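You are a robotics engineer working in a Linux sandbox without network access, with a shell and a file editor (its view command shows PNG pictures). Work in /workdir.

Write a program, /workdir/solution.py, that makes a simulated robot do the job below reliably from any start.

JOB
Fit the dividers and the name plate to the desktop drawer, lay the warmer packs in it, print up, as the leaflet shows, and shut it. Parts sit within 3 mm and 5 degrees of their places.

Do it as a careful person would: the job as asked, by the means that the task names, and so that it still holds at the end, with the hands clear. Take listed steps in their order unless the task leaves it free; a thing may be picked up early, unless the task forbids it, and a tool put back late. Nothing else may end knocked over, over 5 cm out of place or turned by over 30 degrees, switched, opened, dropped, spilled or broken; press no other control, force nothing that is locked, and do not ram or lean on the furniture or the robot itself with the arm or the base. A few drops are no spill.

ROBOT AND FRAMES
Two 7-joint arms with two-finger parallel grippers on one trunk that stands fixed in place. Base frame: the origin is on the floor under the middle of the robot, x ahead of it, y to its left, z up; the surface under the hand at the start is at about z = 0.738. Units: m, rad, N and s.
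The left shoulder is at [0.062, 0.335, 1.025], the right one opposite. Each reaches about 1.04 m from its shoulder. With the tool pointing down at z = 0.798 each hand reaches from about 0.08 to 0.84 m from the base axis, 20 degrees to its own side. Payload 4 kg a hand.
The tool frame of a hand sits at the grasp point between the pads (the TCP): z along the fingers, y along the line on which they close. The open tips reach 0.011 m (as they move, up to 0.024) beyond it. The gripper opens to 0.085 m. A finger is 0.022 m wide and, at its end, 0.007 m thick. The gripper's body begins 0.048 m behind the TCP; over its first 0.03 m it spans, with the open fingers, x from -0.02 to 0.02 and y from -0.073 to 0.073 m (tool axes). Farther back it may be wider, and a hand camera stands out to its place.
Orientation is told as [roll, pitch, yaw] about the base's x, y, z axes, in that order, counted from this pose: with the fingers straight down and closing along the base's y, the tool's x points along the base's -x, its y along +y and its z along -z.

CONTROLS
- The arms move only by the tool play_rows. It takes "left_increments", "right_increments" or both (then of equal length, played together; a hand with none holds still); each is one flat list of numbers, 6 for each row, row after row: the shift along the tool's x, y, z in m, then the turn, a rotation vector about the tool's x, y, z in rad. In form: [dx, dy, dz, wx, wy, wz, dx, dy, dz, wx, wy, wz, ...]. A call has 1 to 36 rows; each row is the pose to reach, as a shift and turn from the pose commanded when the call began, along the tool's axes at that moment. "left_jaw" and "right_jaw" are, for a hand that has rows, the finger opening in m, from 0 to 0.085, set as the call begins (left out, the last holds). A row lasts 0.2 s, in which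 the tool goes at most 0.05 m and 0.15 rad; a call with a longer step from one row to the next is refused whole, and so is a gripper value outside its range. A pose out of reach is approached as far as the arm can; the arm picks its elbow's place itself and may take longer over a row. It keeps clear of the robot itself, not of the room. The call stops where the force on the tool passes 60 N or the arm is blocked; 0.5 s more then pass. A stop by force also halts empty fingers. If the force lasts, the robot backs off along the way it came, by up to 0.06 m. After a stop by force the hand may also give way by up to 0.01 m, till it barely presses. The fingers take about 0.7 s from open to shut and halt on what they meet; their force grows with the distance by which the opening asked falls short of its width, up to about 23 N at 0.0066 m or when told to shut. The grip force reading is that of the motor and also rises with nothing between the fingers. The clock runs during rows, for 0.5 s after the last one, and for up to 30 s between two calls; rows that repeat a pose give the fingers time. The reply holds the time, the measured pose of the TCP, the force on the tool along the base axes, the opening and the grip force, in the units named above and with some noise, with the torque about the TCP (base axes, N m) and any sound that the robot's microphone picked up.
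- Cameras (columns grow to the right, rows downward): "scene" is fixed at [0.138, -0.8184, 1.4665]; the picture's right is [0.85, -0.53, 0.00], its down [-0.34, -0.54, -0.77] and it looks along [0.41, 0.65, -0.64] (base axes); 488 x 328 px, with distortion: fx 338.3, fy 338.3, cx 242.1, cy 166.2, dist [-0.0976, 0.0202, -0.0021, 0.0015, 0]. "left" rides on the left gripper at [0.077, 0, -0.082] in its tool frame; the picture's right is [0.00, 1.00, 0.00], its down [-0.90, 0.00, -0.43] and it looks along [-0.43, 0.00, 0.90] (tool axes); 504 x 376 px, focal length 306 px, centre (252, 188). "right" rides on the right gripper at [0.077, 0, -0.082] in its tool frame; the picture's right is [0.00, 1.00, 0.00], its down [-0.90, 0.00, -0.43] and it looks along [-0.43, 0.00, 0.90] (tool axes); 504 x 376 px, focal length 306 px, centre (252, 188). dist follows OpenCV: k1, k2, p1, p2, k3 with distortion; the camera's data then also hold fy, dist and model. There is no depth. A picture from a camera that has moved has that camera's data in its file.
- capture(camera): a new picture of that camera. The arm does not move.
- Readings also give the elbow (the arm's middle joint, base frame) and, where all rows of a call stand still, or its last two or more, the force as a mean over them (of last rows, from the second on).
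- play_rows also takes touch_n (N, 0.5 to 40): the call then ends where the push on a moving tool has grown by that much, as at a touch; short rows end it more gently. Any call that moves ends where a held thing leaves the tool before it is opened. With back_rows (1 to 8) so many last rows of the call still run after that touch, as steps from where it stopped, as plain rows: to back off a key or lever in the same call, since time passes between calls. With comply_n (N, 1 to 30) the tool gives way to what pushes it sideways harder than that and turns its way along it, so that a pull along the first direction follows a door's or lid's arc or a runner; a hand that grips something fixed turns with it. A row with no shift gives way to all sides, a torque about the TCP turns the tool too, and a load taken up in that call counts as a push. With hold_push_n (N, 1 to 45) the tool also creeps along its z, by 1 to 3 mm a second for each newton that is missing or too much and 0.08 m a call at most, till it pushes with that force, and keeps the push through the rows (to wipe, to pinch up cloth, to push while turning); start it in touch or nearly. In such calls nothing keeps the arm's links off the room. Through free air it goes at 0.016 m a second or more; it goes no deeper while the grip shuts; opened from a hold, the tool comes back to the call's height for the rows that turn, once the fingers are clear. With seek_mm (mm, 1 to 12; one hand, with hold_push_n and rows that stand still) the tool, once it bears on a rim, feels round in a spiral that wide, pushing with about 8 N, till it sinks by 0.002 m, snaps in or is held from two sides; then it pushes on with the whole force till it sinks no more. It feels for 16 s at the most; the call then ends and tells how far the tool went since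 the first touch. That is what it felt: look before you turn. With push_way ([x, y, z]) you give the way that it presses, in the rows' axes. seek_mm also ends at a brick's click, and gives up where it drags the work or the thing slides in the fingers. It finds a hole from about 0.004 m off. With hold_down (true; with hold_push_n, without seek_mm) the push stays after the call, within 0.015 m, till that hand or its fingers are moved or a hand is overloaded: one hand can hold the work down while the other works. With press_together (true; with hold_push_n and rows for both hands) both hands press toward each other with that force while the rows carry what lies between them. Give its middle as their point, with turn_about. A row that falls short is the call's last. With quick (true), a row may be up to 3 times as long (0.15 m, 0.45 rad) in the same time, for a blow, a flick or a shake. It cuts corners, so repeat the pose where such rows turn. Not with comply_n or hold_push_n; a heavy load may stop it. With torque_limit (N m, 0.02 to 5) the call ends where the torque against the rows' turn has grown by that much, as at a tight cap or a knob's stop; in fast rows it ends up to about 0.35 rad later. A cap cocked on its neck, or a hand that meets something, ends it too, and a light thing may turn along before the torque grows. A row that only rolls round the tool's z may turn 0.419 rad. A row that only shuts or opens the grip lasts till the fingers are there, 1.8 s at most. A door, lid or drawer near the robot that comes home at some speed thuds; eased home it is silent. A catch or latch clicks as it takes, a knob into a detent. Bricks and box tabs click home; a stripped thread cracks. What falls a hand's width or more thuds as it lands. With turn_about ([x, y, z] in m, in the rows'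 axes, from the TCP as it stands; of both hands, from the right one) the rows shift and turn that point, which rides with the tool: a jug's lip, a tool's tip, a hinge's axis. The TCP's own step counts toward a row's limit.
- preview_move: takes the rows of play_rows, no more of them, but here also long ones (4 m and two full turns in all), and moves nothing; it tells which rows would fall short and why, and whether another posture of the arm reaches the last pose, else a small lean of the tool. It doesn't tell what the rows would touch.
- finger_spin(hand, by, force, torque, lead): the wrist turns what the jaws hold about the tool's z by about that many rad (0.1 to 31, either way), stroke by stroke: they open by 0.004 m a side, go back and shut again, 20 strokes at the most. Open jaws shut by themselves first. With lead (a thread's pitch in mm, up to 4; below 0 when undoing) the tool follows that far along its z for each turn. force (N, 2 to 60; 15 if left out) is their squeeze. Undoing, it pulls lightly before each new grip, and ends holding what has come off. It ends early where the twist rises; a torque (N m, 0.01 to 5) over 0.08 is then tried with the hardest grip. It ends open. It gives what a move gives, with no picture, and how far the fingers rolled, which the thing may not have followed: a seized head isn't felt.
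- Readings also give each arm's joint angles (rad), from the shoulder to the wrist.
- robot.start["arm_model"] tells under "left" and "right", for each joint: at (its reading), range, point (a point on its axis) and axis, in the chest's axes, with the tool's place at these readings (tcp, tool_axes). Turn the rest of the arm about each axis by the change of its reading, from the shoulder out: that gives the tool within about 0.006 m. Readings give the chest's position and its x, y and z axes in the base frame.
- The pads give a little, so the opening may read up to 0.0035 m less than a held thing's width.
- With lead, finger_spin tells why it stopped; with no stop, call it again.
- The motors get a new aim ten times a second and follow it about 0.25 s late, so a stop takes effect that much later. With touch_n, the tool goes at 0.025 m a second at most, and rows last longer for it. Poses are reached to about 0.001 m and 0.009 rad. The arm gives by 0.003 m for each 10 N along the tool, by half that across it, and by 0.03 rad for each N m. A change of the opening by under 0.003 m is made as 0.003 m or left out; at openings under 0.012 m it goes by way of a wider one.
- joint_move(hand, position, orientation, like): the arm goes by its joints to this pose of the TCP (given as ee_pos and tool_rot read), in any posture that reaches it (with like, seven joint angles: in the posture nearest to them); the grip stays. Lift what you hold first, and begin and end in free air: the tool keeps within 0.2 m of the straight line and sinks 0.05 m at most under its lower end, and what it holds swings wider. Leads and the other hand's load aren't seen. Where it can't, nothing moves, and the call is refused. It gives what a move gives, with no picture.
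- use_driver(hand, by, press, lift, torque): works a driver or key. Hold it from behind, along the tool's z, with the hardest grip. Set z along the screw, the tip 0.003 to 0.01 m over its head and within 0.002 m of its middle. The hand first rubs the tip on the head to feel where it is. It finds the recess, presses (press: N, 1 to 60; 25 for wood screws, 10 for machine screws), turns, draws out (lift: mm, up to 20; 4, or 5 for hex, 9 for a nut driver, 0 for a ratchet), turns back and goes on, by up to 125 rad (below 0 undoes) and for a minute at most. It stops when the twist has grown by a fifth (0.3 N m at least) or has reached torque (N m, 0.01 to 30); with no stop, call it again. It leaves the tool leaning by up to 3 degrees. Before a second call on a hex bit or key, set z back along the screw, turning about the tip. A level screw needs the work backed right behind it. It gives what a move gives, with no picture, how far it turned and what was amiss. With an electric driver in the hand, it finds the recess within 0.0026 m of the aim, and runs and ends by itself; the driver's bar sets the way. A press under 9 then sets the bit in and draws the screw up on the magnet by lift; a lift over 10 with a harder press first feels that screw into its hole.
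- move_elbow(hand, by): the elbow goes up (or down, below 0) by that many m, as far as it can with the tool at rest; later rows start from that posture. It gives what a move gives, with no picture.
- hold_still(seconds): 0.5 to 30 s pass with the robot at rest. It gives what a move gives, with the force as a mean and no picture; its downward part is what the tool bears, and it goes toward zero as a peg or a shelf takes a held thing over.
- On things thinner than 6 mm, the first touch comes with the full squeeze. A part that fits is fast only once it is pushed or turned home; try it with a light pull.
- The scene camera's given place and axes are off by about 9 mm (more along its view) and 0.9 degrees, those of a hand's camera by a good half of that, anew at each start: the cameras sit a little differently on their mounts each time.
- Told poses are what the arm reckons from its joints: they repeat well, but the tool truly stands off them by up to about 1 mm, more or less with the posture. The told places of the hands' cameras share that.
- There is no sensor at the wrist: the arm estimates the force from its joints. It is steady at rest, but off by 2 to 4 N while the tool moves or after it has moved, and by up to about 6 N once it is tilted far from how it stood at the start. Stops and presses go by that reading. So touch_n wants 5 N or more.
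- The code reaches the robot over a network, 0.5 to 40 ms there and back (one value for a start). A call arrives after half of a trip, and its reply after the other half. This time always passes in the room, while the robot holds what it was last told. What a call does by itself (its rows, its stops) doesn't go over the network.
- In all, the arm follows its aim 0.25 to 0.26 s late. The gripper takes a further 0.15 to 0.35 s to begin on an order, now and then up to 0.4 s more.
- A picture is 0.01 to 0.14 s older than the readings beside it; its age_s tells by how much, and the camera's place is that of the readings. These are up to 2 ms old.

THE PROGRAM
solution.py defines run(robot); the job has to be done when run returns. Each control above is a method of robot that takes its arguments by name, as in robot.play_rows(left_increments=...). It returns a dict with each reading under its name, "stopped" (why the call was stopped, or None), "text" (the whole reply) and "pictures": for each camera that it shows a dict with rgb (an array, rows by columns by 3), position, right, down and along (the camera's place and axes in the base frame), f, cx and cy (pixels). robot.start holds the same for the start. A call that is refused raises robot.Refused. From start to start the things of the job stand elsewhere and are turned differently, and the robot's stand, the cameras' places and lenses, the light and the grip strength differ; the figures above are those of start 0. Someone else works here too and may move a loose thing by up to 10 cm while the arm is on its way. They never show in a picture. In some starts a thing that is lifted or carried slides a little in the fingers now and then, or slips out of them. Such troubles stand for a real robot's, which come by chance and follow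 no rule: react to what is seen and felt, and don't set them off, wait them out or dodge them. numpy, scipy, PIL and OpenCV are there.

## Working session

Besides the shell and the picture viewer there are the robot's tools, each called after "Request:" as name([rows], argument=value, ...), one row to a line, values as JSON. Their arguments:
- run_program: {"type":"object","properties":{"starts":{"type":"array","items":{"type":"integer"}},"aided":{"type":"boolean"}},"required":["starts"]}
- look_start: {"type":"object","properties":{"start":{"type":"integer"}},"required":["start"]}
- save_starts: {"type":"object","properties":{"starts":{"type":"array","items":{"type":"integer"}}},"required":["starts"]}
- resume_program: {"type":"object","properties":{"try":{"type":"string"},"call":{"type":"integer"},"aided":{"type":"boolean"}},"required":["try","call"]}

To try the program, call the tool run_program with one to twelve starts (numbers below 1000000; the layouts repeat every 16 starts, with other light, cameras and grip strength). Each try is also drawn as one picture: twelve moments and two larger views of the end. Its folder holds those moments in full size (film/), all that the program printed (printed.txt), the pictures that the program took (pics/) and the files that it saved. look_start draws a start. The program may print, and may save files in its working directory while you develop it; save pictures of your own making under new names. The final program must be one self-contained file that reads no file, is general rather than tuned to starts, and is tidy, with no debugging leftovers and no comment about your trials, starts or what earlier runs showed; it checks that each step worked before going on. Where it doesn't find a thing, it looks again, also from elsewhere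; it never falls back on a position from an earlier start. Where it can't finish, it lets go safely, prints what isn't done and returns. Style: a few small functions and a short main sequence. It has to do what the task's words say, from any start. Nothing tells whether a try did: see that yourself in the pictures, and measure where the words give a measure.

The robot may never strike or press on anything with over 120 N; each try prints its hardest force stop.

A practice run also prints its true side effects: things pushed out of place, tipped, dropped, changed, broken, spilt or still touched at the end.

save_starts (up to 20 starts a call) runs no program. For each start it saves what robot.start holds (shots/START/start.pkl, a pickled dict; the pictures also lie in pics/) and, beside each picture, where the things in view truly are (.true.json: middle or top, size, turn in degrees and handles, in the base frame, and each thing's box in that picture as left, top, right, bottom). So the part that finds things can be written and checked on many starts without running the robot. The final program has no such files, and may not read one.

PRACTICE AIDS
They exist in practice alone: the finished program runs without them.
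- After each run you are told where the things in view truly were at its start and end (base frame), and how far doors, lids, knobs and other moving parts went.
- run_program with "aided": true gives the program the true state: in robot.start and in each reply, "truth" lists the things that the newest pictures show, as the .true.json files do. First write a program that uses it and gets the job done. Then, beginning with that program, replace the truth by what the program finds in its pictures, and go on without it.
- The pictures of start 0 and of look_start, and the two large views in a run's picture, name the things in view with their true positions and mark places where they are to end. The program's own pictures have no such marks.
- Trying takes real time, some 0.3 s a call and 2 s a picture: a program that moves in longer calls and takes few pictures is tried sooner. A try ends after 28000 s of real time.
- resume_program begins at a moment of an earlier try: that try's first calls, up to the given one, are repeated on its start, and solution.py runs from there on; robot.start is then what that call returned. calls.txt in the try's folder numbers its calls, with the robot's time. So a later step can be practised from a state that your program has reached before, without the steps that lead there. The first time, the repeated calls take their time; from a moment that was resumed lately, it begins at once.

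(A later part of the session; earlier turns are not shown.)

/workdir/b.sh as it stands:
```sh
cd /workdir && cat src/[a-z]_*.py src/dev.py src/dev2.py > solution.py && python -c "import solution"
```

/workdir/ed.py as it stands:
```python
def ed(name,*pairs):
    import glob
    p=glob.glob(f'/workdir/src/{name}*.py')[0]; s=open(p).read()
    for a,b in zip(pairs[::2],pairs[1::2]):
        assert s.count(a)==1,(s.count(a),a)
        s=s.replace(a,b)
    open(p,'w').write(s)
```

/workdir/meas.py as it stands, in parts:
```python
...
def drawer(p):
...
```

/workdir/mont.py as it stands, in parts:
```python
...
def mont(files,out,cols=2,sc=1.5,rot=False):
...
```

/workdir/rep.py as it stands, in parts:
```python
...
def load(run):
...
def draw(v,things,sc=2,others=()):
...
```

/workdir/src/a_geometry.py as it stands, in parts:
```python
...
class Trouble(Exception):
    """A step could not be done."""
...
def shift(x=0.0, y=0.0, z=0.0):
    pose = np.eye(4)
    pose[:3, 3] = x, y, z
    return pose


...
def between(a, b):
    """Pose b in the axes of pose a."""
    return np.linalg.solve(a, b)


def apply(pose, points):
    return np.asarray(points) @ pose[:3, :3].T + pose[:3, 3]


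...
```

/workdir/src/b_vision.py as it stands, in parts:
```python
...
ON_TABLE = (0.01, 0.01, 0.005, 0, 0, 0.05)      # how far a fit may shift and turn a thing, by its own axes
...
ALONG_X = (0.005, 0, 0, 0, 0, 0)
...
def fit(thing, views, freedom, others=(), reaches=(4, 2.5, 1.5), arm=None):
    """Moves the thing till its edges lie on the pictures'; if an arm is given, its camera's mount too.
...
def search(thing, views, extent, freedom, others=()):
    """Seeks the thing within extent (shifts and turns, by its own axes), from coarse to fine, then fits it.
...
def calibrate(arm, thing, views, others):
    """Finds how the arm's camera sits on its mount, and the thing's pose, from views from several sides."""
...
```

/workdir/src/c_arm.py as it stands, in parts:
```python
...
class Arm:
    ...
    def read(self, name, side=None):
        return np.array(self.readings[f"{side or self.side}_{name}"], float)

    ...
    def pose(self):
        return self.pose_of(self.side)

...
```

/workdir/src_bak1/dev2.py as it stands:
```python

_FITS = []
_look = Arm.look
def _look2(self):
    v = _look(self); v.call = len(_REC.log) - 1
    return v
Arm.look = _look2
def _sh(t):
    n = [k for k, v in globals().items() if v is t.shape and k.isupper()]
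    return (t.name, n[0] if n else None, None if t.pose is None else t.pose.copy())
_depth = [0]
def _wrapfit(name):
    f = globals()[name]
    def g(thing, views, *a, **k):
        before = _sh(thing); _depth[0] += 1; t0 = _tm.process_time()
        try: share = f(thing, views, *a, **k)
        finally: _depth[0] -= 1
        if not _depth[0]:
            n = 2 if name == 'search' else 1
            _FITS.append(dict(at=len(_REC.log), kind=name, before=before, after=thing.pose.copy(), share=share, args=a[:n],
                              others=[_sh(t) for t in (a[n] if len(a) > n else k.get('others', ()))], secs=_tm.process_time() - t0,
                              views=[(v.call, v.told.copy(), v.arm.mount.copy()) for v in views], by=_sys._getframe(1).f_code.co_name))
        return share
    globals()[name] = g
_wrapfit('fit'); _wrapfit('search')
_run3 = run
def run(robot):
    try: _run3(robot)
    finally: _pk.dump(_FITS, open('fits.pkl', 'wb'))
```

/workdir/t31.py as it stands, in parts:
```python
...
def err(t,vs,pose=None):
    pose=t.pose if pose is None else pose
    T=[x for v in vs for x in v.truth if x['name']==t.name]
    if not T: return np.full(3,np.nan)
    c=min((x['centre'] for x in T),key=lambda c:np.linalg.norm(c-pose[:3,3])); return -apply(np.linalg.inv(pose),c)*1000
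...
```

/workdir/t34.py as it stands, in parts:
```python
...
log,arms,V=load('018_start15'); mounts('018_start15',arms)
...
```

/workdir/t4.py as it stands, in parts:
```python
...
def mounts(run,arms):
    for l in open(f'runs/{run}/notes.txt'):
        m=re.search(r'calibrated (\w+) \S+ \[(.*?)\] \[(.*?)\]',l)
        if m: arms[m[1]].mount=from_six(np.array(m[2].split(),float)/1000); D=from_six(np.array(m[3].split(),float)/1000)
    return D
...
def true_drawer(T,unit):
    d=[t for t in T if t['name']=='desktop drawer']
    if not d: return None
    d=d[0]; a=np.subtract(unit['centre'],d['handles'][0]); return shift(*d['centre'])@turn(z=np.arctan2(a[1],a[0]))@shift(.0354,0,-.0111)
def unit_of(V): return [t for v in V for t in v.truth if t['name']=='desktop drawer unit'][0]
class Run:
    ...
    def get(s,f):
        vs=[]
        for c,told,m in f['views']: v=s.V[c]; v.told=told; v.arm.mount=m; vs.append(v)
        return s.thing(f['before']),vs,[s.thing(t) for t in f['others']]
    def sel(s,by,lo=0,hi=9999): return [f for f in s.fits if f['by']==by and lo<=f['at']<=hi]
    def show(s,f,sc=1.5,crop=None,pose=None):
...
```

View /workdir/my/c1.png

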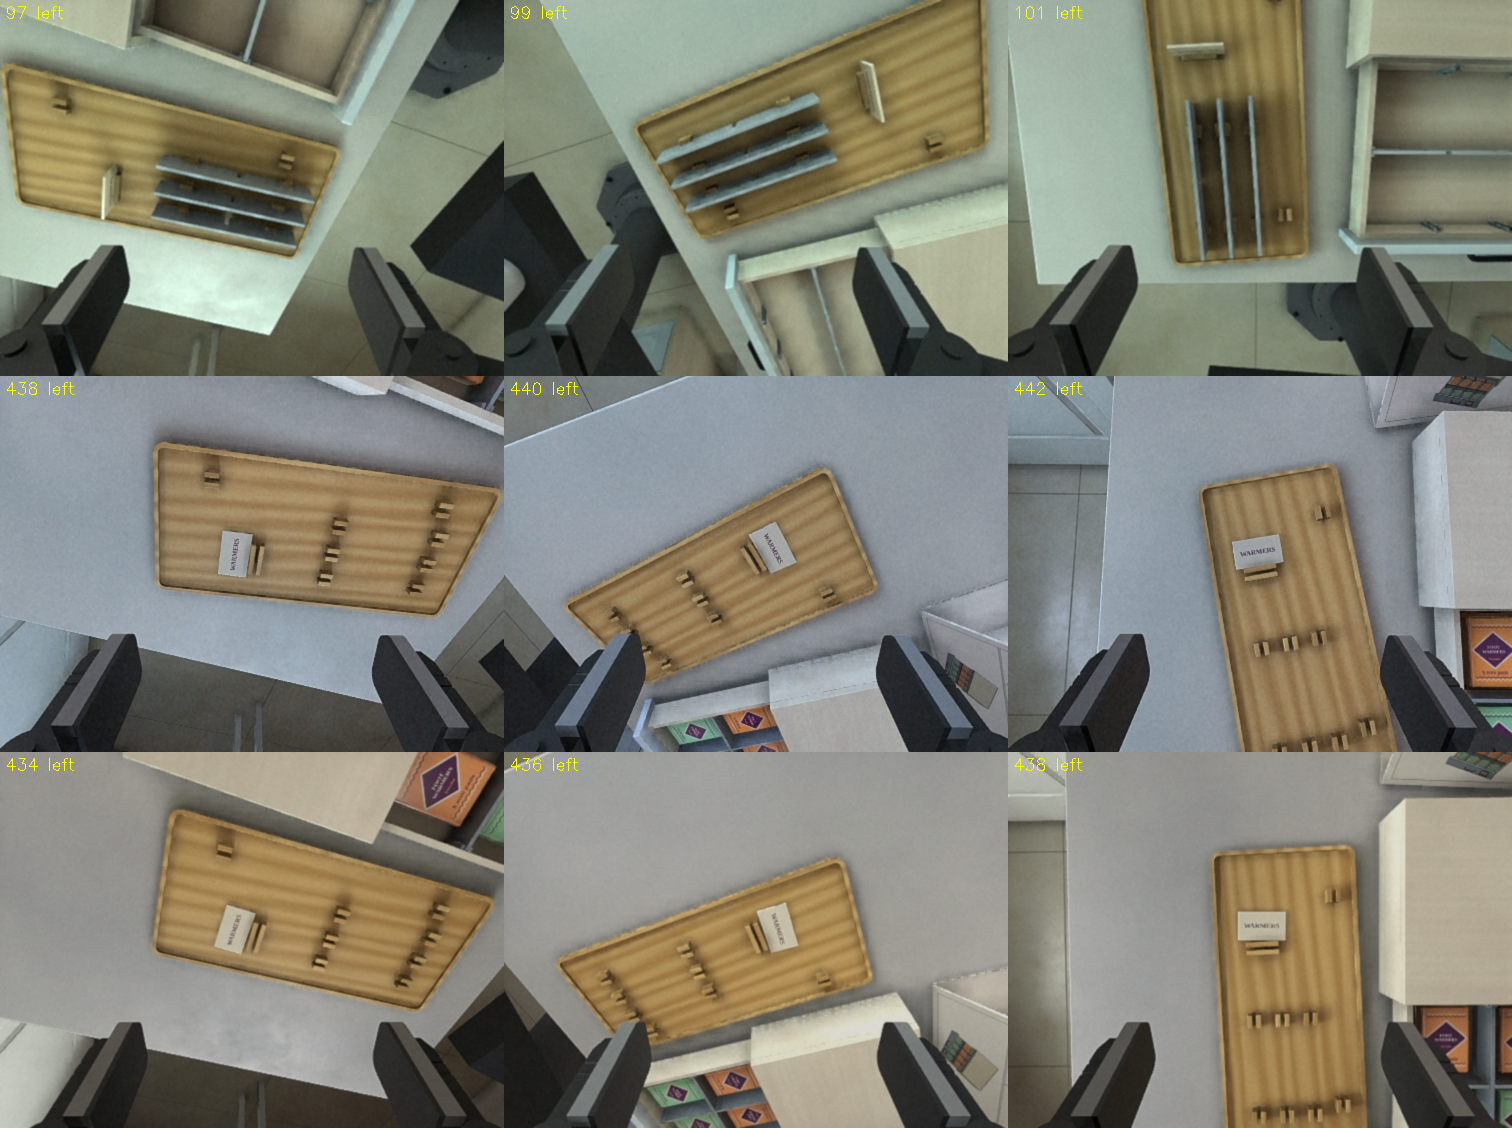

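```bash
cd /workdir && cat > t43.py <<'E'
from t4 import *
R=Run('021_start39'); last=None
for v in R.V.values():
    for t in v.truth:
        if t['name']=='divider tray' and (t['centre'],t['yaw'])!=last: last=(t['centre'],t['yaw']); print(v.call,v.stack[-50:],last)
print(open('runs/021_start39/notes.txt').read().split('opening')[1][:700])
R=Run('021_start35'); ims=[]
F=[f for f in R.fits if f['before'][0]=='case']
u=unit_of(R.V.values())
for f in F[:4]: print(f['at'],f['by'],f['share'],apply(np.linalg.inv(f['after']),u['centre'])*1000)
ims=R.show(F[0],1.5)+R.show(F[3],1.5)
mont(ims,'my/c2.png',2,1)
import os
for r in sorted(os.listdir('runs')):
  if r[:3] in('021','019'):
    R=Run(r);u=unit_of(R.V.values()); print(r[9:],*['%.1f/%.2f'%(apply(np.linalg.inv(f['after']),u['centre'])[0]*1000,f['share']) for f in [f for f in R.fits if f['before'][0]=='case'][:4]],end=' | ')
E
python t43.py
```

```text
6 ersist>persist>w>get_ready>find_drawer>_look2>look ([0.575, 0.459, 0.755], -79.0)
75 ist>persist>w>fit_part>locate_in_stand>_look2>look ([0.575, 0.461, 0.755], -80.0)
91 ist>persist>w>fit_part>locate_in_stand>_look2>look ([0.575, 0.462, 0.755], -80.0)
 0.2
49 part 0.9968
52 part 0.9654
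52 located long divider [-0.0 -0.2 0.2 0.0 0.0 1.6] (-0 0 0) 0.018
54 part 0.9601
54 located long divider [-0.0 -0.3 0.4 0.0 0.0 -1.0] (-0 0 0) 0.018
57 grip 0.0038 (27.7) (-0.3 0.2 1.7)
63 measure drawer left (0.515 0.543) [0.5 0.8 -0.1 0.0 0.0 -1.9] [1.3 2.0 0.7 0.0 0.0 -4.9]
64 side 0.9139 [-1.2 -2.6 -1.6 2.2 0.8 4.2]
64 in hand 0.8865 [0.7 1.7 -1.7 4.4 -19.9 -6.8]
67 entered 0.9716 [-0.4 -0.3 -0.0 0.0 9.3 0.0] [-0.1 0.9 0.1 -2.6 -0.9 0.5] (0.6 -0.3 -0.3)
68 down [0.7 0.8 -0.2 -2.6 -7.9 2.5] (-0.6 2.1 1.5)
72 measure drawer left (0.828 0.776) [-0.1 -0.1 0.2 0.0 0.0 0.0] [-0.1 -0.1 0.2 0.0 0.0 -0.0]
72 SEATED long divider 0.9517 [0.2 0.3 0.2 1.6 -3.4 0.6]
6 find_drawer 0.4606741573033708 [109.32   3.7   23.41]
14 calibrate_on_drawer 0.5342019543973942 [100.79  -1.17  19.05]
24 calibrate_on_drawer 0.4016649323621228 [101.93  -0.23  19.88]
146 look_over 0.6230769230769231 [101.64  -0.96  19.01]
16 104.0/0.94 106.9/0.98 106.2/0.98 106.3/0.99 | 17 105.8/0.84 106.7/0.97 106.0/0.97 106.4/0.98 | 18 105.9/0.76 107.2/0.90 105.3/0.92 105.4/0.98 | 19 113.9/0.93 106.8/0.99 107.8/0.99 106.5/0.99 | 20 101.8/0.93 107.0/0.92 106.9/0.98 107.1/0.99 | 21 109.5/0.90 106.4/0.94 107.2/0.98 107.0/0.97 | 22 109.0/0.88 105.6/0.97 106.8/0.99 105.5/0.97 | 23 107.0/0.70 107.5/0.87 107.8/0.98 107.3/0.99 | 24 107.0/0.51 106.0/0.86 107.4/0.98 105.8/0.99 | 25 101.9/0.84 107.9/0.99 108.1/0.99 107.8/0.98 | 26 113.6/0.84 107.6/0.91 107.9/0.99 107.5/0.99 | 27 102.8/0.53 106.7/0.98 107.2/1.00 106.8/0.98 | 32 108.4/0.88 107.4/0.99 107.3/0.98 107.5/0.99 | 33 103.7/0.57 106.9/0.87 106.8/0.97 107.2/0.98 | 34 105.1/0.83 106.9/0.97 106.8/0.99 106.7/0.97 | 35 109.3/0.46 100.8/0.53 101.9/0.40 101.6/0.62 | 36 108.2/0.47 111.7/0.59 111.3/0.45 110.8/0.98 | 37 102.3/0.91 107.0/0.93 106.3/0.98 106.3/0.98 | 38 111.0/0.86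 107.1/0.99 106.6/0.99 107.4/0.99 | 39 104.2/0.86 107.3/0.94 108.0/0.92 107.5/0.98 | 
```

View /workdir/my/c2.png

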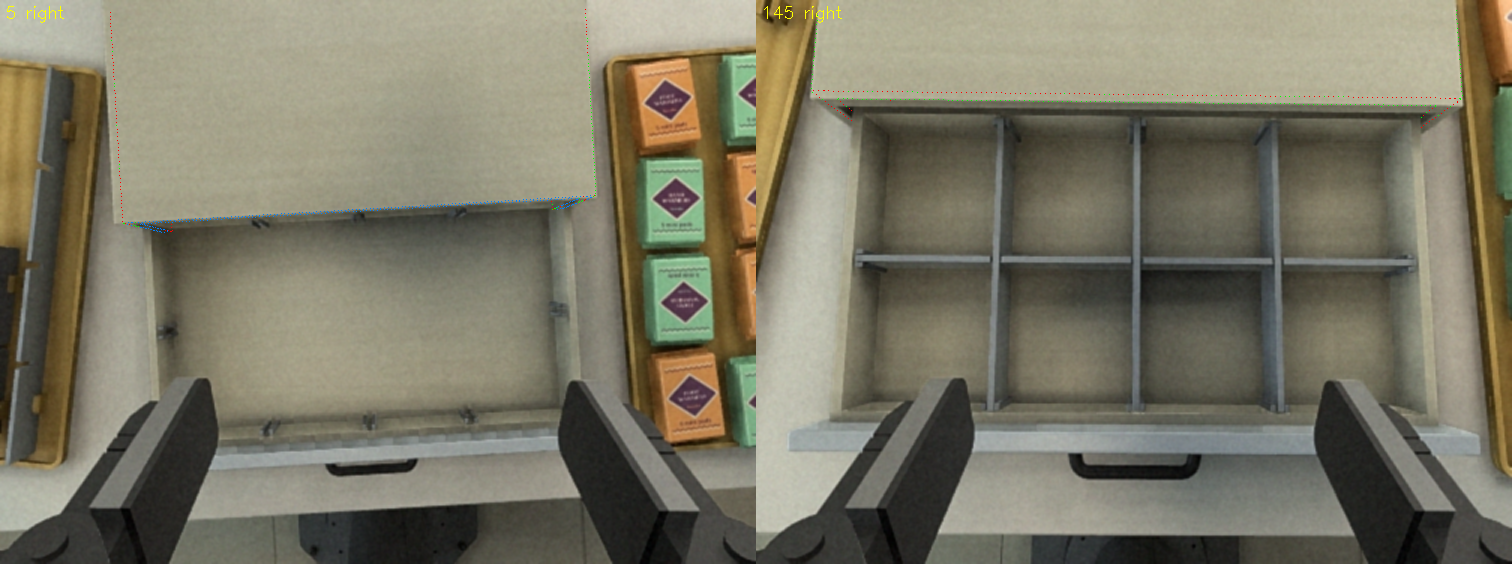

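```bash
cd /workdir && python - <<'E'
from ed import ed
ed('d_','fit(bench.case, views, ALONG_X, [bench.drawer])','search(bench.case, views, (0.02, 0, 0, 0, 0, 0), ALONG_X, [bench.drawer])')
E
cat > t44.py <<'E'
from t31 import *
def one(r):
    R=Run(r);u=unit_of(R.V.values()); s=r[9:]
    for f in [f for f in R.fits if f['before'][0]=='case'][1:3]:
        t,vs,o=R.get(f); sh=search(t,vs,(0.02,0,0,0,0,0),ALONG_X,o); s+=' %.1f/%.2f'%(apply(np.linalg.inv(t.pose),u['centre'])[0]*1000,sh)
    E=[]
    for f in R.sel('locate_in_stand'): t,vs,o=R.get(f); E.append(err(t,vs,f['after'])[1])
    s+=' stand y '+str(np.array(E[:6]).round(1))+' dr'
    M=R.sel('measure_drawer')
    for a,b in list(zip(M[::2],M[1::2])):
        f=a if a['share']>b['share']-0.05 else b; t,vs,o=R.get(f); D=true_drawer(vs[0].truth,u)
        if 'insert' in vs[0].stack and D is not None: s+=' %s %.2f'%((between(D,f['after'])[:2,3]*1000).round(1),f['share'])
    return s
print(*Pool(2).map(one,[r for r in sorted(os.listdir('runs')) if r[:3] in('021',)]),sep='\n')
R=Run('021_start39'); mont(R.show(R.sel('measure_drawer',63,63)[0],1.5)+R.show(R.sel('measure_drawer',63,63)[1],1.5),'my/c2.png',2,1)
E
OMP_NUM_THREADS=1 python t44.py
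```

```text
32 107.4/0.99 107.3/0.98 stand y [ 1.4  0.5  0.7  0.6 -0.1 -0. ] dr [0.2 1.2] 0.78 [0.5 0.6] 0.89 [0.2 0.8] 0.89 [0.  0.7] 0.93
33 106.9/0.87 106.8/0.97 stand y [ 0.6  0.2 -0.  -0.  -0.2 -0.3] dr [0.3 0.4] 0.77 [-0.5  0.2] 0.89 [-0.3  0.1] 0.86 [-0.4  0.2] 0.87
34 106.9/0.97 106.8/0.99 stand y [0.6 0.8 0.6 0.8 0.8 0.9] dr [-0.  -0.2] 0.75 [-0.5  0.2] 0.89 [-0.5  0.1] 0.88 [-0.5 -0. ] 0.89
35 106.9/0.92 107.2/0.96 stand y [ 0.2  0.4  0.2 -0.1 -0.1 -0.3] dr [0.4 0.7] 0.81 [-3.   0.8] 0.74 [-0.9  0.8] 0.86 [-1.8  1.1] 0.74 [-1.9  0.8] 0.75
36 107.0/0.96 106.5/0.95 stand y [0.3 0.2 0.2 0.8 0.8 0.5] dr [0.4 1. ] 0.78 [0.8 0.3] 0.85 [0.4 0.6] 0.84 [0.4 0.6] 0.88
37 107.0/0.93 106.3/0.98 stand y [ 0.8  0.1  0.2  0.1 -0.1 -0.3] dr [0.1 0.5] 0.75 [-0.2 -0.1] 0.82 [-0.3  0.1] 0.84 [-0.  -0.1] 0.91
38 107.1/0.99 106.6/0.99 stand y [1.  0.7 0.7 1.1 0.8 0.9] dr [0.6 0.5] 0.75 [-0.   0.4] 0.93 [0.3 0.5] 0.95 [0.7 0.3] 0.84
39 107.3/0.94 108.0/0.92 stand y [1.2 1.1 0.7 1.7 2.  1.8] dr [1.2 2.2] 0.59
```

View /workdir/my/c2.png

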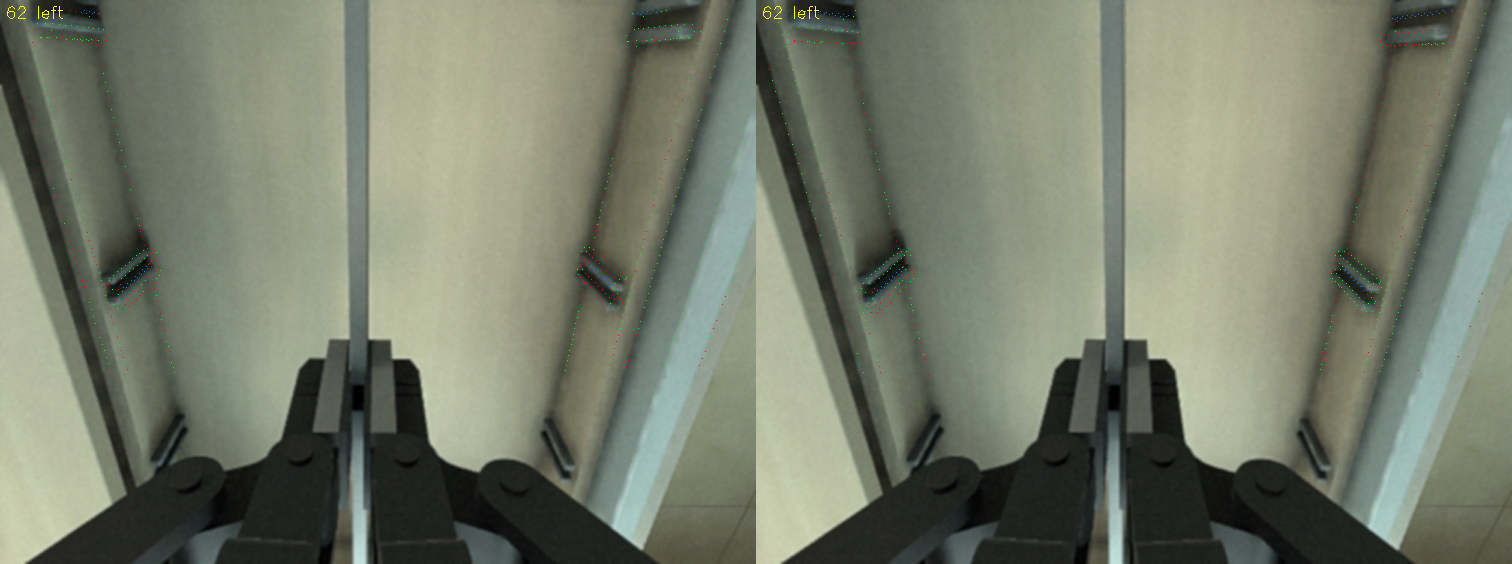

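```bash
cd /workdir && cat > t45.py <<'E'
from t31 import *
def one(r):
    R=Run(r);u=unit_of(R.V.values()); s=r[9:]
    for f in R.sel('calibrate'):
        if f['kind']!='fit': continue
        t,vs,o=R.get(f); t.pose=f['after']; arm=vs[0].arm; m0=arm.mount.copy(); D=true_drawer(vs[-1].truth,u)
        sh=fit(t,vs,ON_TABLE,o,(3,2,1.5,1.5),arm); m1=arm.mount.copy()
        s+='\n  %s %.2f>%.2f d%s'%(arm.side[0],f['share'],sh,six(between(m0,m1)).round(1))+str(np.array([fit(t,[v],np.zeros(6),o,[1.5]) for v in vs]))+str(six(between(D,t.pose))[:3].round(1))
    return s
print(*Pool(2).map(one,[r for r in sorted(os.listdir('runs')) if r[:3] in('021',)]),sep='\n')
R=Run('021_start39'); f=[f for f in R.sel('calibrate') if f['kind']=='fit'][1]; mont(R.show(f,1.5),'my/c2.png',2,1)
E
OMP_NUM_THREADS=1 python t45.py
```

```text
32
  r 0.85>0.86 d[-0.  -0.   0.  -0.1  0.  -0. ][0.91 0.84 0.9  0.83 0.78][ 0.2  1.2 -1.1]
  l 0.86>0.85 d[ 0.  0.  0.  0. -0. -0.][0.89 0.85 0.85 0.8 ][ 0.2  1.8 -0.6]
33
  r 0.75>0.76 d[-0.  0. -0.  0.  0.  0.][0.75 0.76 0.78 0.78 0.68][0.1 0.5 0.4]
  l 0.77>0.77 d[-0.  0.  0.  0.  0.  0.][0.8  0.77 0.83 0.65][ 0.7  0.1 -0.5]
34
  r 0.82>0.82 d[-0.  0.  0.  0.  0.  0.][0.86 0.82 0.81 0.85 0.72][-0.2  0.2 -0.3]
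  l 0.87>0.87 d[-0.  0.  0.  0.  0.  0.][0.9  0.85 0.9  0.81][-0.4 -0.  -0. ]
35
  r 0.84>0.84 d[ 0.  0. -0. -0. -0. -0.][0.85 0.86 0.84 0.86 0.78][0.1 1.5 1. ]
  l 0.79>0.79 d[-0.  -0.   0.  -0.1  0.   0. ][0.81 0.75 0.84 0.76][0.2 0.9 0.2]
36
  r 0.83>0.83 d[ 0.   0.  -0.   0.1 -0.  -0. ][0.88 0.85 0.81 0.83 0.73][-0.3  0.2  1.4]
  l 0.82>0.82 d[-0. -0. -0. -0.  0.  0.][0.84 0.83 0.86 0.73][0.6 0.6 0.5]
37
  r 0.78>0.78 d[ 0. -0. -0. -0. -0. -0.][0.87 0.82 0.58 0.86 0.77][ 0.   1.  -0.2]
  l 0.87>0.87 d[ 0. -0.  0. -0. -0. -0.][0.88 0.89 0.89 0.77][ 0.8  0.4 -0.7]
38
  r 0.85>0.85 d[ 0.  0. -0.  0. -0.  0.][0.82 0.86 0.86 0.87 0.8 ][-0.   0.3  0.4]
  l 0.83>0.82 d[ 0.   0.   0.   0.1 -0.1  0. ][0.82 0.85 0.88 0.74][0.5 0.2 0.6]
39
  r 0.84>0.84 d[-0.   0.1 -0.1  0.2  0.   0.1][0.85 0.88 0.75 0.89 0.79][0.7 0.9 1. ]
  l 0.70>0.73 d[-0.2  1.5  0.7  3.3 -1.8  6.9][0.83 0.64 0.67 0.74][-0.9  2.   2.5]
```

View /workdir/my/c2.png

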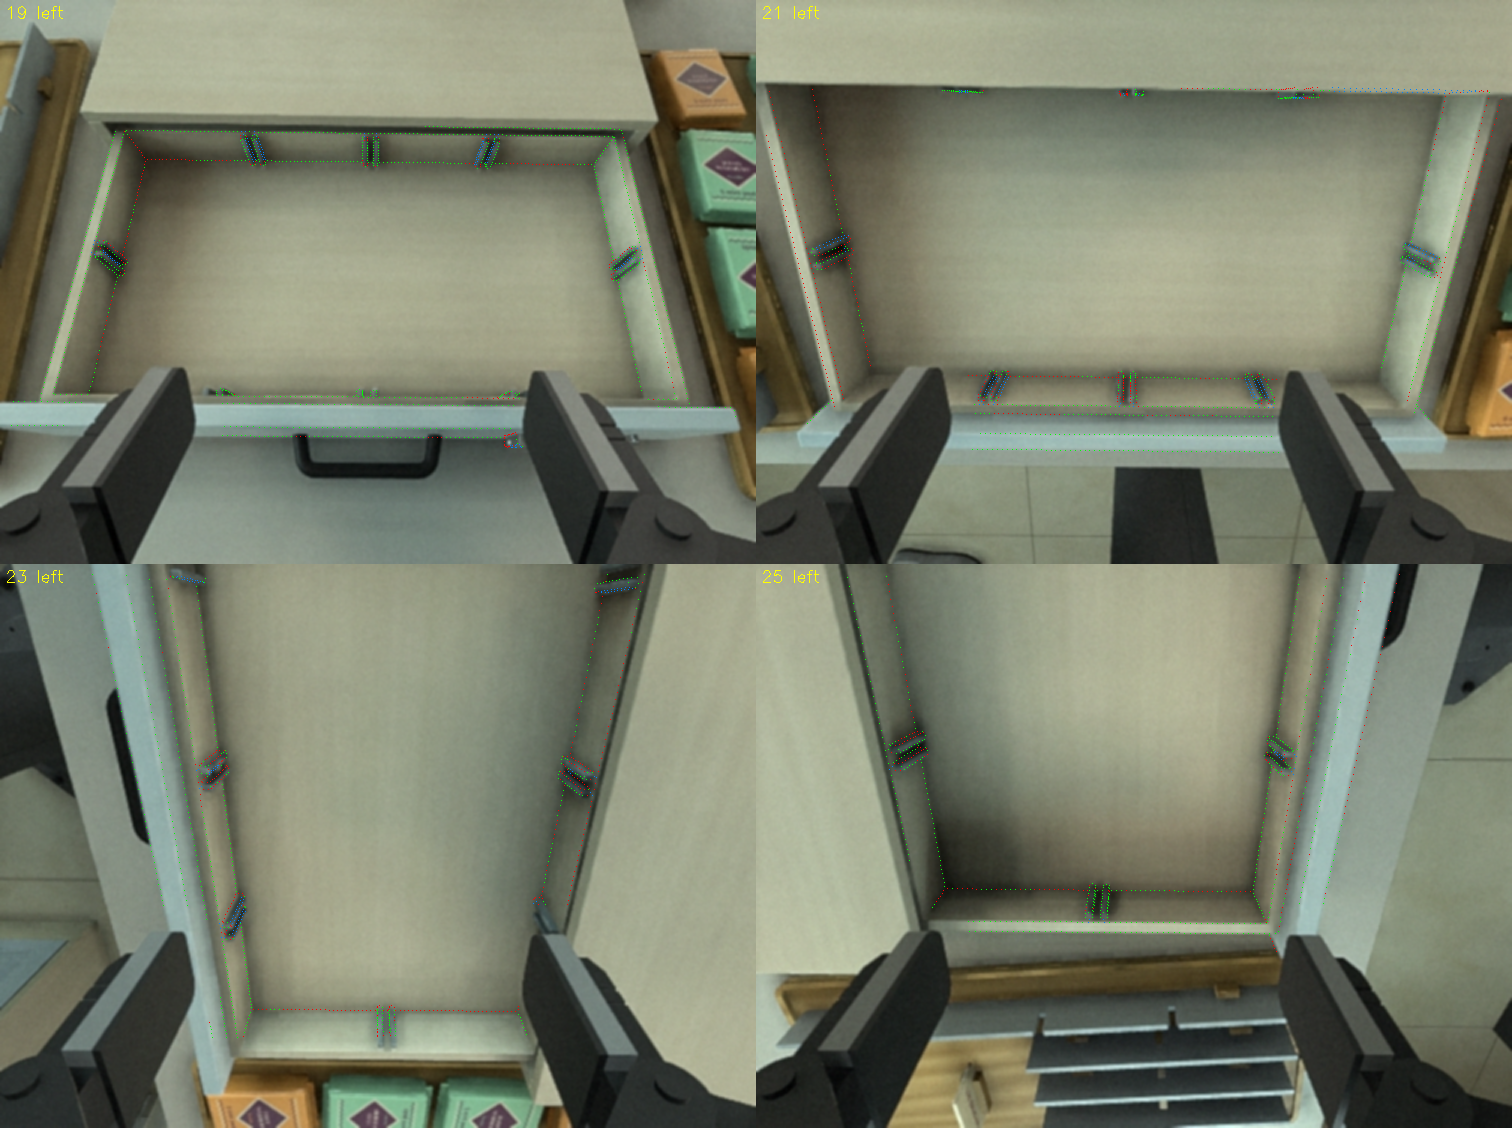

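```bash
cd /workdir && cat > t46.py <<'E'
from t31 import *
def one(r):
    R=Run(r);u=unit_of(R.V.values()); out=[]; first=None
    for f in R.sel('calibrate'):
        first=first or f
        if f['kind']!='fit': continue
        t,vs,o=R.get(f); t.pose=first['before'][2]; first=None; arm=vs[0].arm; m0=arm.mount.copy(); arm.mount=np.eye(4); res=[f['share']]; ms=[m0]
        for k in range(3):
            slid=between(t.pose,o[0].pose); calibrate(arm,t,vs,o); res.append(fit(t,vs,ON_TABLE,o,(3,3,2,2,1.5),arm)); o[0].pose=t.pose@slid
            search(o[0],vs,(0.02,0,0,0,0,0),ALONG_X,[t]); ms.append(arm.mount.copy())
        out.append((r,arm.side,np.array(res),np.array([np.linalg.norm(apply(m,[0,0,.12])-apply(ms[-1],[0,0,.12]))*1000 for m in ms[:-1]])))
    return out
A=sum(Pool(2).map(one,[r for r in sorted(os.listdir('runs')) if r[:3] in('021','019','020')]),[])
for a in A:
    if a[3].max()>0.15 or a[2].min()<0.76: print(*a)
E
time OMP_NUM_THREADS=1 python t46.py
```

```text
019_start20 right [0.83 0.83 0.87 0.87] [0.23 0.23 0.  ]
019_start21 right [0.87 0.87 0.86 0.86] [0.15 0.15 0.  ]
019_start21 left [0.75 0.75 0.75 0.75] [0.05 0.01 0.  ]
019_start23 left [0.86 0.86 0.86 0.86] [0.25 0.26 0.  ]
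019_start24 left [0.81 0.81 0.82 0.82] [0.42 0.43 0.  ]
019_start26 right [0.81 0.81 0.81 0.81] [0.3  0.29 0.  ]
020_start3 right [0.8  0.8  0.78 0.78] [0.17 0.19 0.  ]
020_start3 left [0.77 0.78 0.78 0.75] [1.09 1.18 1.05]
020_start8 right [0.8  0.8  0.87 0.87] [0.52 0.53 0.01]
021_start33 right [0.75 0.76 0.76 0.76] [0.61 0.62 0.01]
021_start36 right [0.83 0.83 0.85 0.85] [0.33 0.32 0.  ]
021_start37 right [0.78 0.78 0.82 0.82] [0.16 0.16 0.  ]
021_start38 right [0.85 0.85 0.85 0.85] [0.15 0.15 0.  ]
021_start39 right [0.84 0.84 0.85 0.85] [0.22 0.23 0.07]
021_start39 left [0.7  0.73 0.76 0.76] [1.66 0.47 0.28]
real	3m46.159s
user	6m32.269s
sys	0m8.136s
```

```bash
cd /workdir && python - <<'E'
from ed import ed
ed('d_','''    for farther in (0.0, 0.04):''','''    for farther, enough in ((0.0, 0.78), (-0.04, 0.6)):''',
'''        slid = between(bench.drawer.pose, bench.case.pose)
        share = calibrate(arm, bench.drawer, views, [bench.case])
        bench.case.pose = bench.drawer.pose @ slid
        search(bench.case, views, (0.02, 0, 0, 0, 0, 0), ALONG_X, [bench.drawer])
''','''        for _ in range(2):
            share = calibrate(arm, bench.drawer, views, [bench.case])
            bench.align_case()
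            search(bench.case, views, (0.02, 0, 0, 0, 0, 0), ALONG_X, [bench.drawer])
''','''        if share > 0.6:
            return
    raise Trouble(f"the {arm.side} camera''','''        if share > enough:
            return
    raise Trouble(f"the {arm.side} camera''',
'''    bench.case.pose = bench.drawer.pose @ shift(between(bench.drawer.pose, bench.case.pose)[0, 3])
''','''    bench.align_case()
''','''    def contents(self):''','''    def align_case(self):
        self.case.pose = self.drawer.pose @ shift(between(self.drawer.pose, self.case.pose)[0, 3])

    def contents(self):''')
ed('b_','others, (3, 2, 1.5), arm)','others, (3, 3, 2, 2, 1.5), arm)')
E
cat > t47.py <<'E'
from t31 import *
ims=[]
for r in sorted(os.listdir('runs')):
    if r[:3]!='020' and r not in('019_start23',): continue
    log,arms,V=load(r); D=mounts(r,arms)
    W=[v for v in V if 'drop' in v.stack and v.arm.side=='left'][::3] if r[:3]=='020' else V[-4:-3]
    for v in W:
        im=draw(v,[],1); cv2.putText(im,r,(5,40),0,0.6,(0,255,255),1); ims.append(im)
mont(ims,'my/c3.png',5,0.75)
E
python t47.py
```

```text
(no output)
```

View /workdir/my/c3.png

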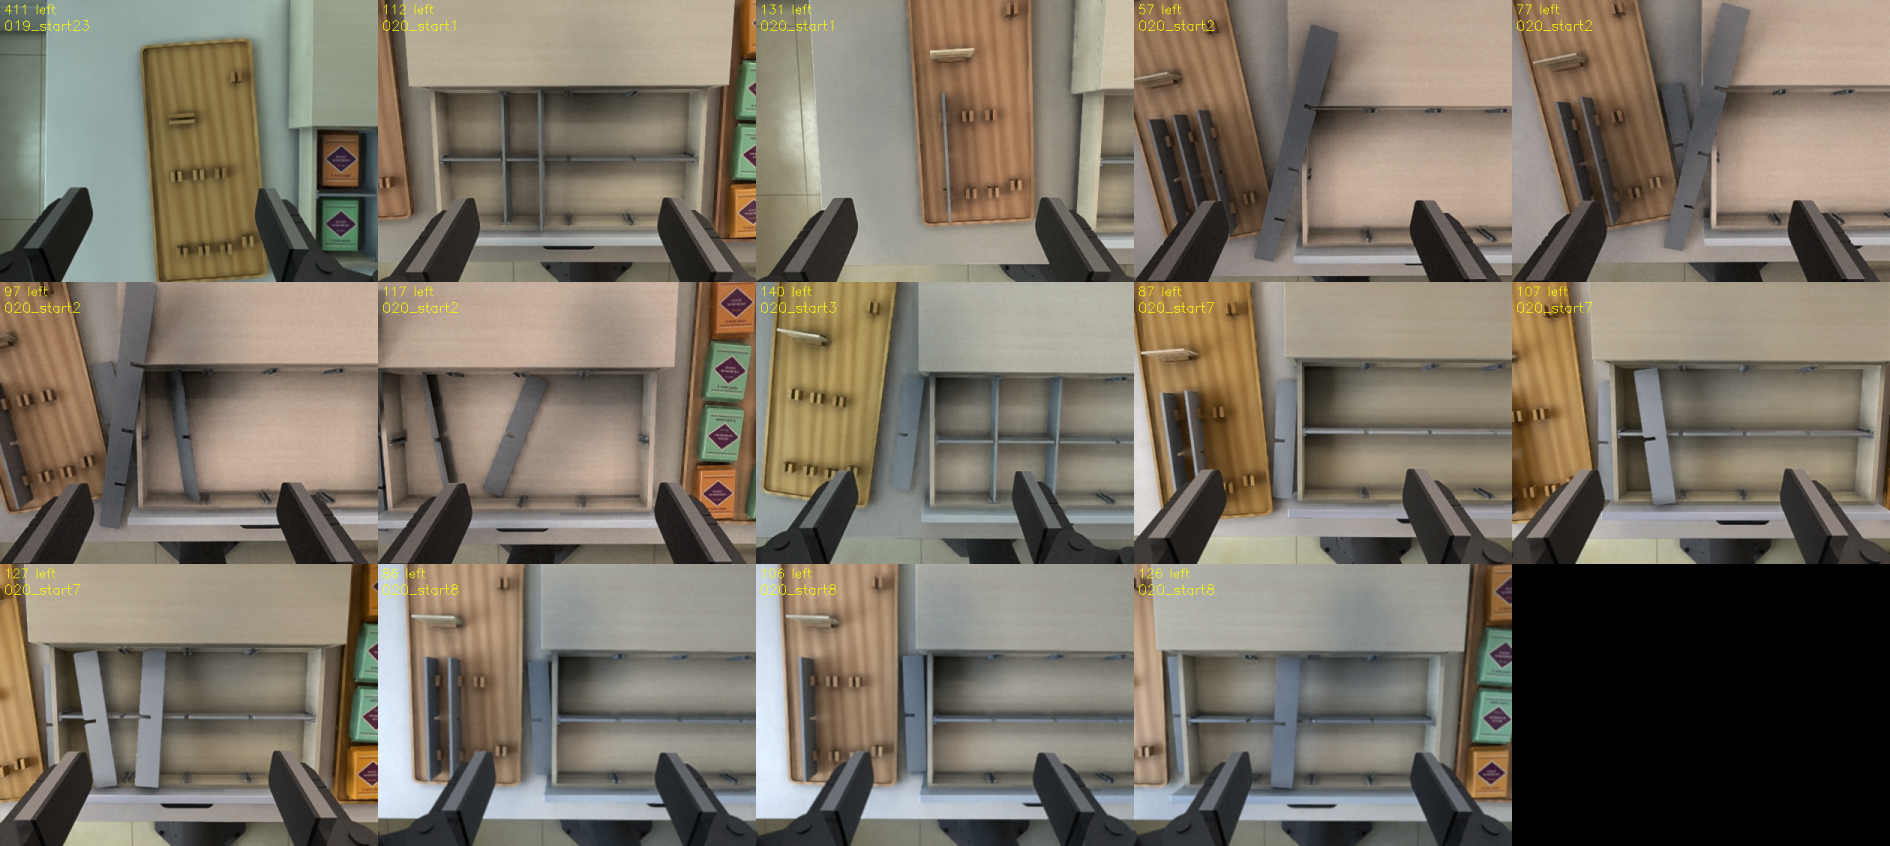

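```bash
cd /workdir && sh b.sh && python -c "import solution"
```

```text
(no output)
```

Request:
run_program(starts=[35,40,42], aided=true)

```text
start 35: the program ran to its end; ended at 719 s after 426 calls; force stops 0; side effects: none; picture: runs/022_start35/film.png
truly, at the start (base frame, m): long divider middle [0.566, 0.344, 0.772], turned -5.0 degrees; short divider middle [0.49, 0.386, 0.772], turned -5.0 degrees; short divider middle [0.493, 0.421, 0.772], turned -5.0 degrees; short divider middle [0.497, 0.456, 0.772], turned -5.0 degrees; name plate middle [0.645, 0.427, 0.774], turned -95.0 degrees; foot warmer pack middle [0.447, -0.261, 0.766], turned -82.0 degrees; foot warmer pack middle [0.546, -0.341, 0.766], turned -83.0 degrees; foot warmer pack middle [0.638, -0.334, 0.766], turned 98.0 degrees; foot warmer pack middle [0.722, -0.238, 0.766], turned -81.0 degrees; hand warmer pack middle [0.443, -0.336, 0.766], turned -83.0 degrees; hand warmer pack middle [0.539, -0.254, 0.766], turned 93.0 degrees; hand warmer pack middle [0.63, -0.246, 0.766], turned -88.0 degrees; hand warmer pack middle [0.729, -0.326, 0.766], turned -87.0 degrees; desktop drawer middle [0.483, 0.041, 0.777], slid to 0.1954 (shut 0.0, open 0.2); warmer tray middle [0.588, -0.294, 0.755], turned -85.0 degrees; desktop drawer unit middle [0.719, 0.056, 0.786], turned -86.0 degrees
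truly, at the end (base frame, m): long divider middle [0.713, 0.056, 0.783], turned -86.0 degrees; short divider middle [0.708, 0.145, 0.783], turned 4.0 degrees; short divider middle [0.714, 0.056, 0.783], turned 3.0 degrees; short divider middle [0.719, -0.034, 0.783], turned 4.0 degrees; name plate middle [0.604, -0.071, 0.794], turned 94.0 degrees; foot warmer pack middle [0.771, -0.076, 0.777], turned -86.0 degrees; foot warmer pack middle [0.765, 0.014, 0.777], turned -87.0 degrees; foot warmer pack middle [0.761, 0.104, 0.777], turned 94.0 degrees; hand warmer pack middle [0.675, -0.082, 0.777], turned -87.0 degrees; hand warmer pack middle [0.668, 0.008, 0.777], turned 93.0 degrees; hand warmer pack middle [0.663, 0.098, 0.777], turned -87.0 degrees; divider tray middle [0.572, 0.404, 0.759], turned -95.0 degrees; warmer tray middle [0.588, -0.294, 0.755], turned -85.0 degrees
truly, parts that move: desktop drawer slides from 0 (shut) to 200 (open) mm: 195.4 at the start, -0 to 200 on the way, 0 at the end

start 40: the program ran to its end; ended at 229 s after 127 calls; force stops 0; side effects: none; picture: runs/022_start40/film.png
truly, at the start (base frame, m): long divider middle [0.576, 0.434, 0.759], turned 10.0 degrees; short divider middle [0.491, 0.454, 0.759], turned 10.0 degrees; short divider middle [0.485, 0.489, 0.759], turned 10.0 degrees; short divider middle [0.479, 0.523, 0.759], turned 10.0 degrees; name plate middle [0.629, 0.535, 0.761], turned -80.0 degrees; foot warmer pack middle [0.531, -0.139, 0.753], turned -76.0 degrees; foot warmer pack middle [0.637, -0.209, 0.753], turned -77.0 degrees; foot warmer pack middle [0.728, -0.192, 0.753], turned 104.0 degrees; foot warmer pack middle [0.802, -0.088, 0.753], turned -75.0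 degrees; hand warmer pack middle [0.547, -0.226, 0.753], turned -83.0 degrees; hand warmer pack middle [0.621, -0.122, 0.753], turned 99.0 degrees; hand warmer pack middle [0.712, -0.105, 0.753], turned -82.0 degrees; hand warmer pack middle [0.818, -0.175, 0.753], turned -81.0 degrees; desktop drawer middle [0.535, 0.151, 0.765], slid to 0.1892 (shut 0.0, open 0.2); divider tray middle [0.566, 0.493, 0.746], turned -80.0 degrees; desktop drawer unit middle [0.76, 0.198, 0.773], turned -78.0 degrees
truly, at the end (base frame, m): long divider middle [0.559, 0.157, 0.77], turned -78.0 degrees; short divider middle [0.541, 0.245, 0.77], turned 12.0 degrees; short divider middle [0.503, 0.369, 0.739], turned 10.0 degrees; short divider middle [0.479, 0.522, 0.759], turned 10.0 degrees; name plate middle [0.629, 0.534, 0.761], turned -80.0 degrees; foot warmer pack middle [0.531, -0.139, 0.753], turned -76.0 degrees; foot warmer pack middle [0.637, -0.209, 0.753], turned -77.0 degrees; foot warmer pack middle [0.728, -0.192, 0.753], turned 104.0 degrees; foot warmer pack middle [0.802, -0.088, 0.753], turned -75.0 degrees; hand warmer pack middle [0.547, -0.226, 0.753], turned -83.0 degrees; hand warmer pack middle [0.621, -0.122, 0.753], turned 99.0 degrees; hand warmer pack middle [0.712, -0.105, 0.753], turned -82.0 degrees; hand warmer pack middle [0.818, -0.175, 0.753], turned -81.0 degrees; desktop drawer middle [0.524, 0.149, 0.765], slid to 0.2 (shut 0.0, open 0.2); divider tray middle [0.566, 0.492, 0.746], turned -80.0 degrees; desktop drawer unit middle [0.76, 0.198, 0.773], turned -78.0 degrees
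truly, parts that move: desktop drawer slides from 0 (shut) to 200 (open) mm: 189.2 at the start, 189.2 to 200 on the way, 200 at the end
Stopped: the short divider is not in its stand. Not done: fit the short divider, fit the short divider, measure the cells, lay a foot warmer pack, lay a foot warmer pack, lay a foot warmer pack, lay a foot warmer pack, lay a hand warmer pack, lay a hand warmer pack, lay a hand warmer pack, lay a hand warmer pack, press the dividers home, fit the name plate, shut the drawer.

start 42: the program ran to its end; ended at 707 s after 423 calls; force stops 0; side effects: none; picture: runs/022_start42/film.png
truly, at the start (base frame, m): long divider middle [0.601, 0.25, 0.752], turned -9.0 degrees; short divider middle [0.528, 0.297, 0.752], turned -9.0 degrees; short divider middle [0.533, 0.332, 0.752], turned -9.0 degrees; short divider middle [0.539, 0.366, 0.752], turned -9.0 degrees; name plate middle [0.684, 0.328, 0.754], turned -99.0 degrees; foot warmer pack middle [0.392, -0.274, 0.746], turned -93.0 degrees; foot warmer pack middle [0.474, -0.372, 0.746], turned -94.0 degrees; foot warmer pack middle [0.565, -0.382, 0.746], turned 87.0 degrees; foot warmer pack middle [0.666, -0.304, 0.746], turned -92.0 degrees; hand warmer pack middle [0.382, -0.362, 0.746], turned -100.0 degrees; hand warmer pack middle [0.483, -0.284, 0.746], turned 82.0 degrees; hand warmer pack middle [0.575, -0.294, 0.746], turned -99.0 degrees; hand warmer pack middle [0.669, -0.377, 0.746], turned 84.0 degrees; desktop drawer middle [0.48, 0.002, 0.758], slid to 0.2 (shut 0.0, open 0.2); warmer tray middle [0.524, -0.333, 0.735], turned -96.0 degrees; desktop drawer unit middle [0.719, -0.028, 0.766], turned -97.0 degrees
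truly, at the end (base frame, m): long divider middle [0.713, -0.027, 0.763], turned -97.0 degrees; short divider middle [0.724, 0.062, 0.763], turned -7.0 degrees; short divider middle [0.713, -0.027, 0.763], turned -7.0 degrees; short divider middle [0.702, -0.116, 0.763], turned -7.0 degrees; name plate middle [0.583, -0.132, 0.774], turned 83.0 degrees; foot warmer pack middle [0.745, -0.168, 0.757], turned -98.0 degrees; foot warmer pack middle [0.756, -0.078, 0.757], turned -97.0 degrees; foot warmer pack middle [0.768, 0.012, 0.757], turned 83.0 degrees; hand warmer pack middle [0.649, -0.155, 0.757], turned -97.0 degrees; hand warmer pack middle [0.661, -0.065, 0.757], turned 83.0 degrees; hand warmer pack middle [0.671, 0.025, 0.757], turned -97.0 degrees; warmer tray middle [0.524, -0.333, 0.735], turned -96.0 degrees; divider tray middle [0.61, 0.307, 0.739], turned -99.0 degrees
truly, parts that move: desktop drawer slides from 0 (shut) to 200 (open) mm: 200 at the start, -0 to 200 on the way, -0 at the end
```

```bash
cd /workdir && python ev.py | cut -c1-150; grep -h "SEATED name" runs/022*/notes.txt
```

```text
022_start35 calls 427 placed 13 worst hand warmer pack [2.4 0.9 1.1] yaw 1 tilt 0 open 0.0000
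022_start40 calls 128 placed 2 worst short divider [0.7 0.6 0.1] yaw 0 tilt 0 open 0.2000
   112 fit_part>travel>move: slip
    113 RETRY fit_part it slipped out of the fingers
    120 RETRY fit_part the short divider is not in its stand
    P: Stopped: the short divider is not in its stand. Not done: fit the short divider, fit the short divid
022_start42 calls 424 placed 13 worst hand warmer pack [1.6 1.2 0.1] yaw 1 tilt 0 open -0.0000
    119 RETRY fit_part the short divider is not in its stand
405 SEATED name plate 0.7788
403 SEATED name plate 0.7607
```

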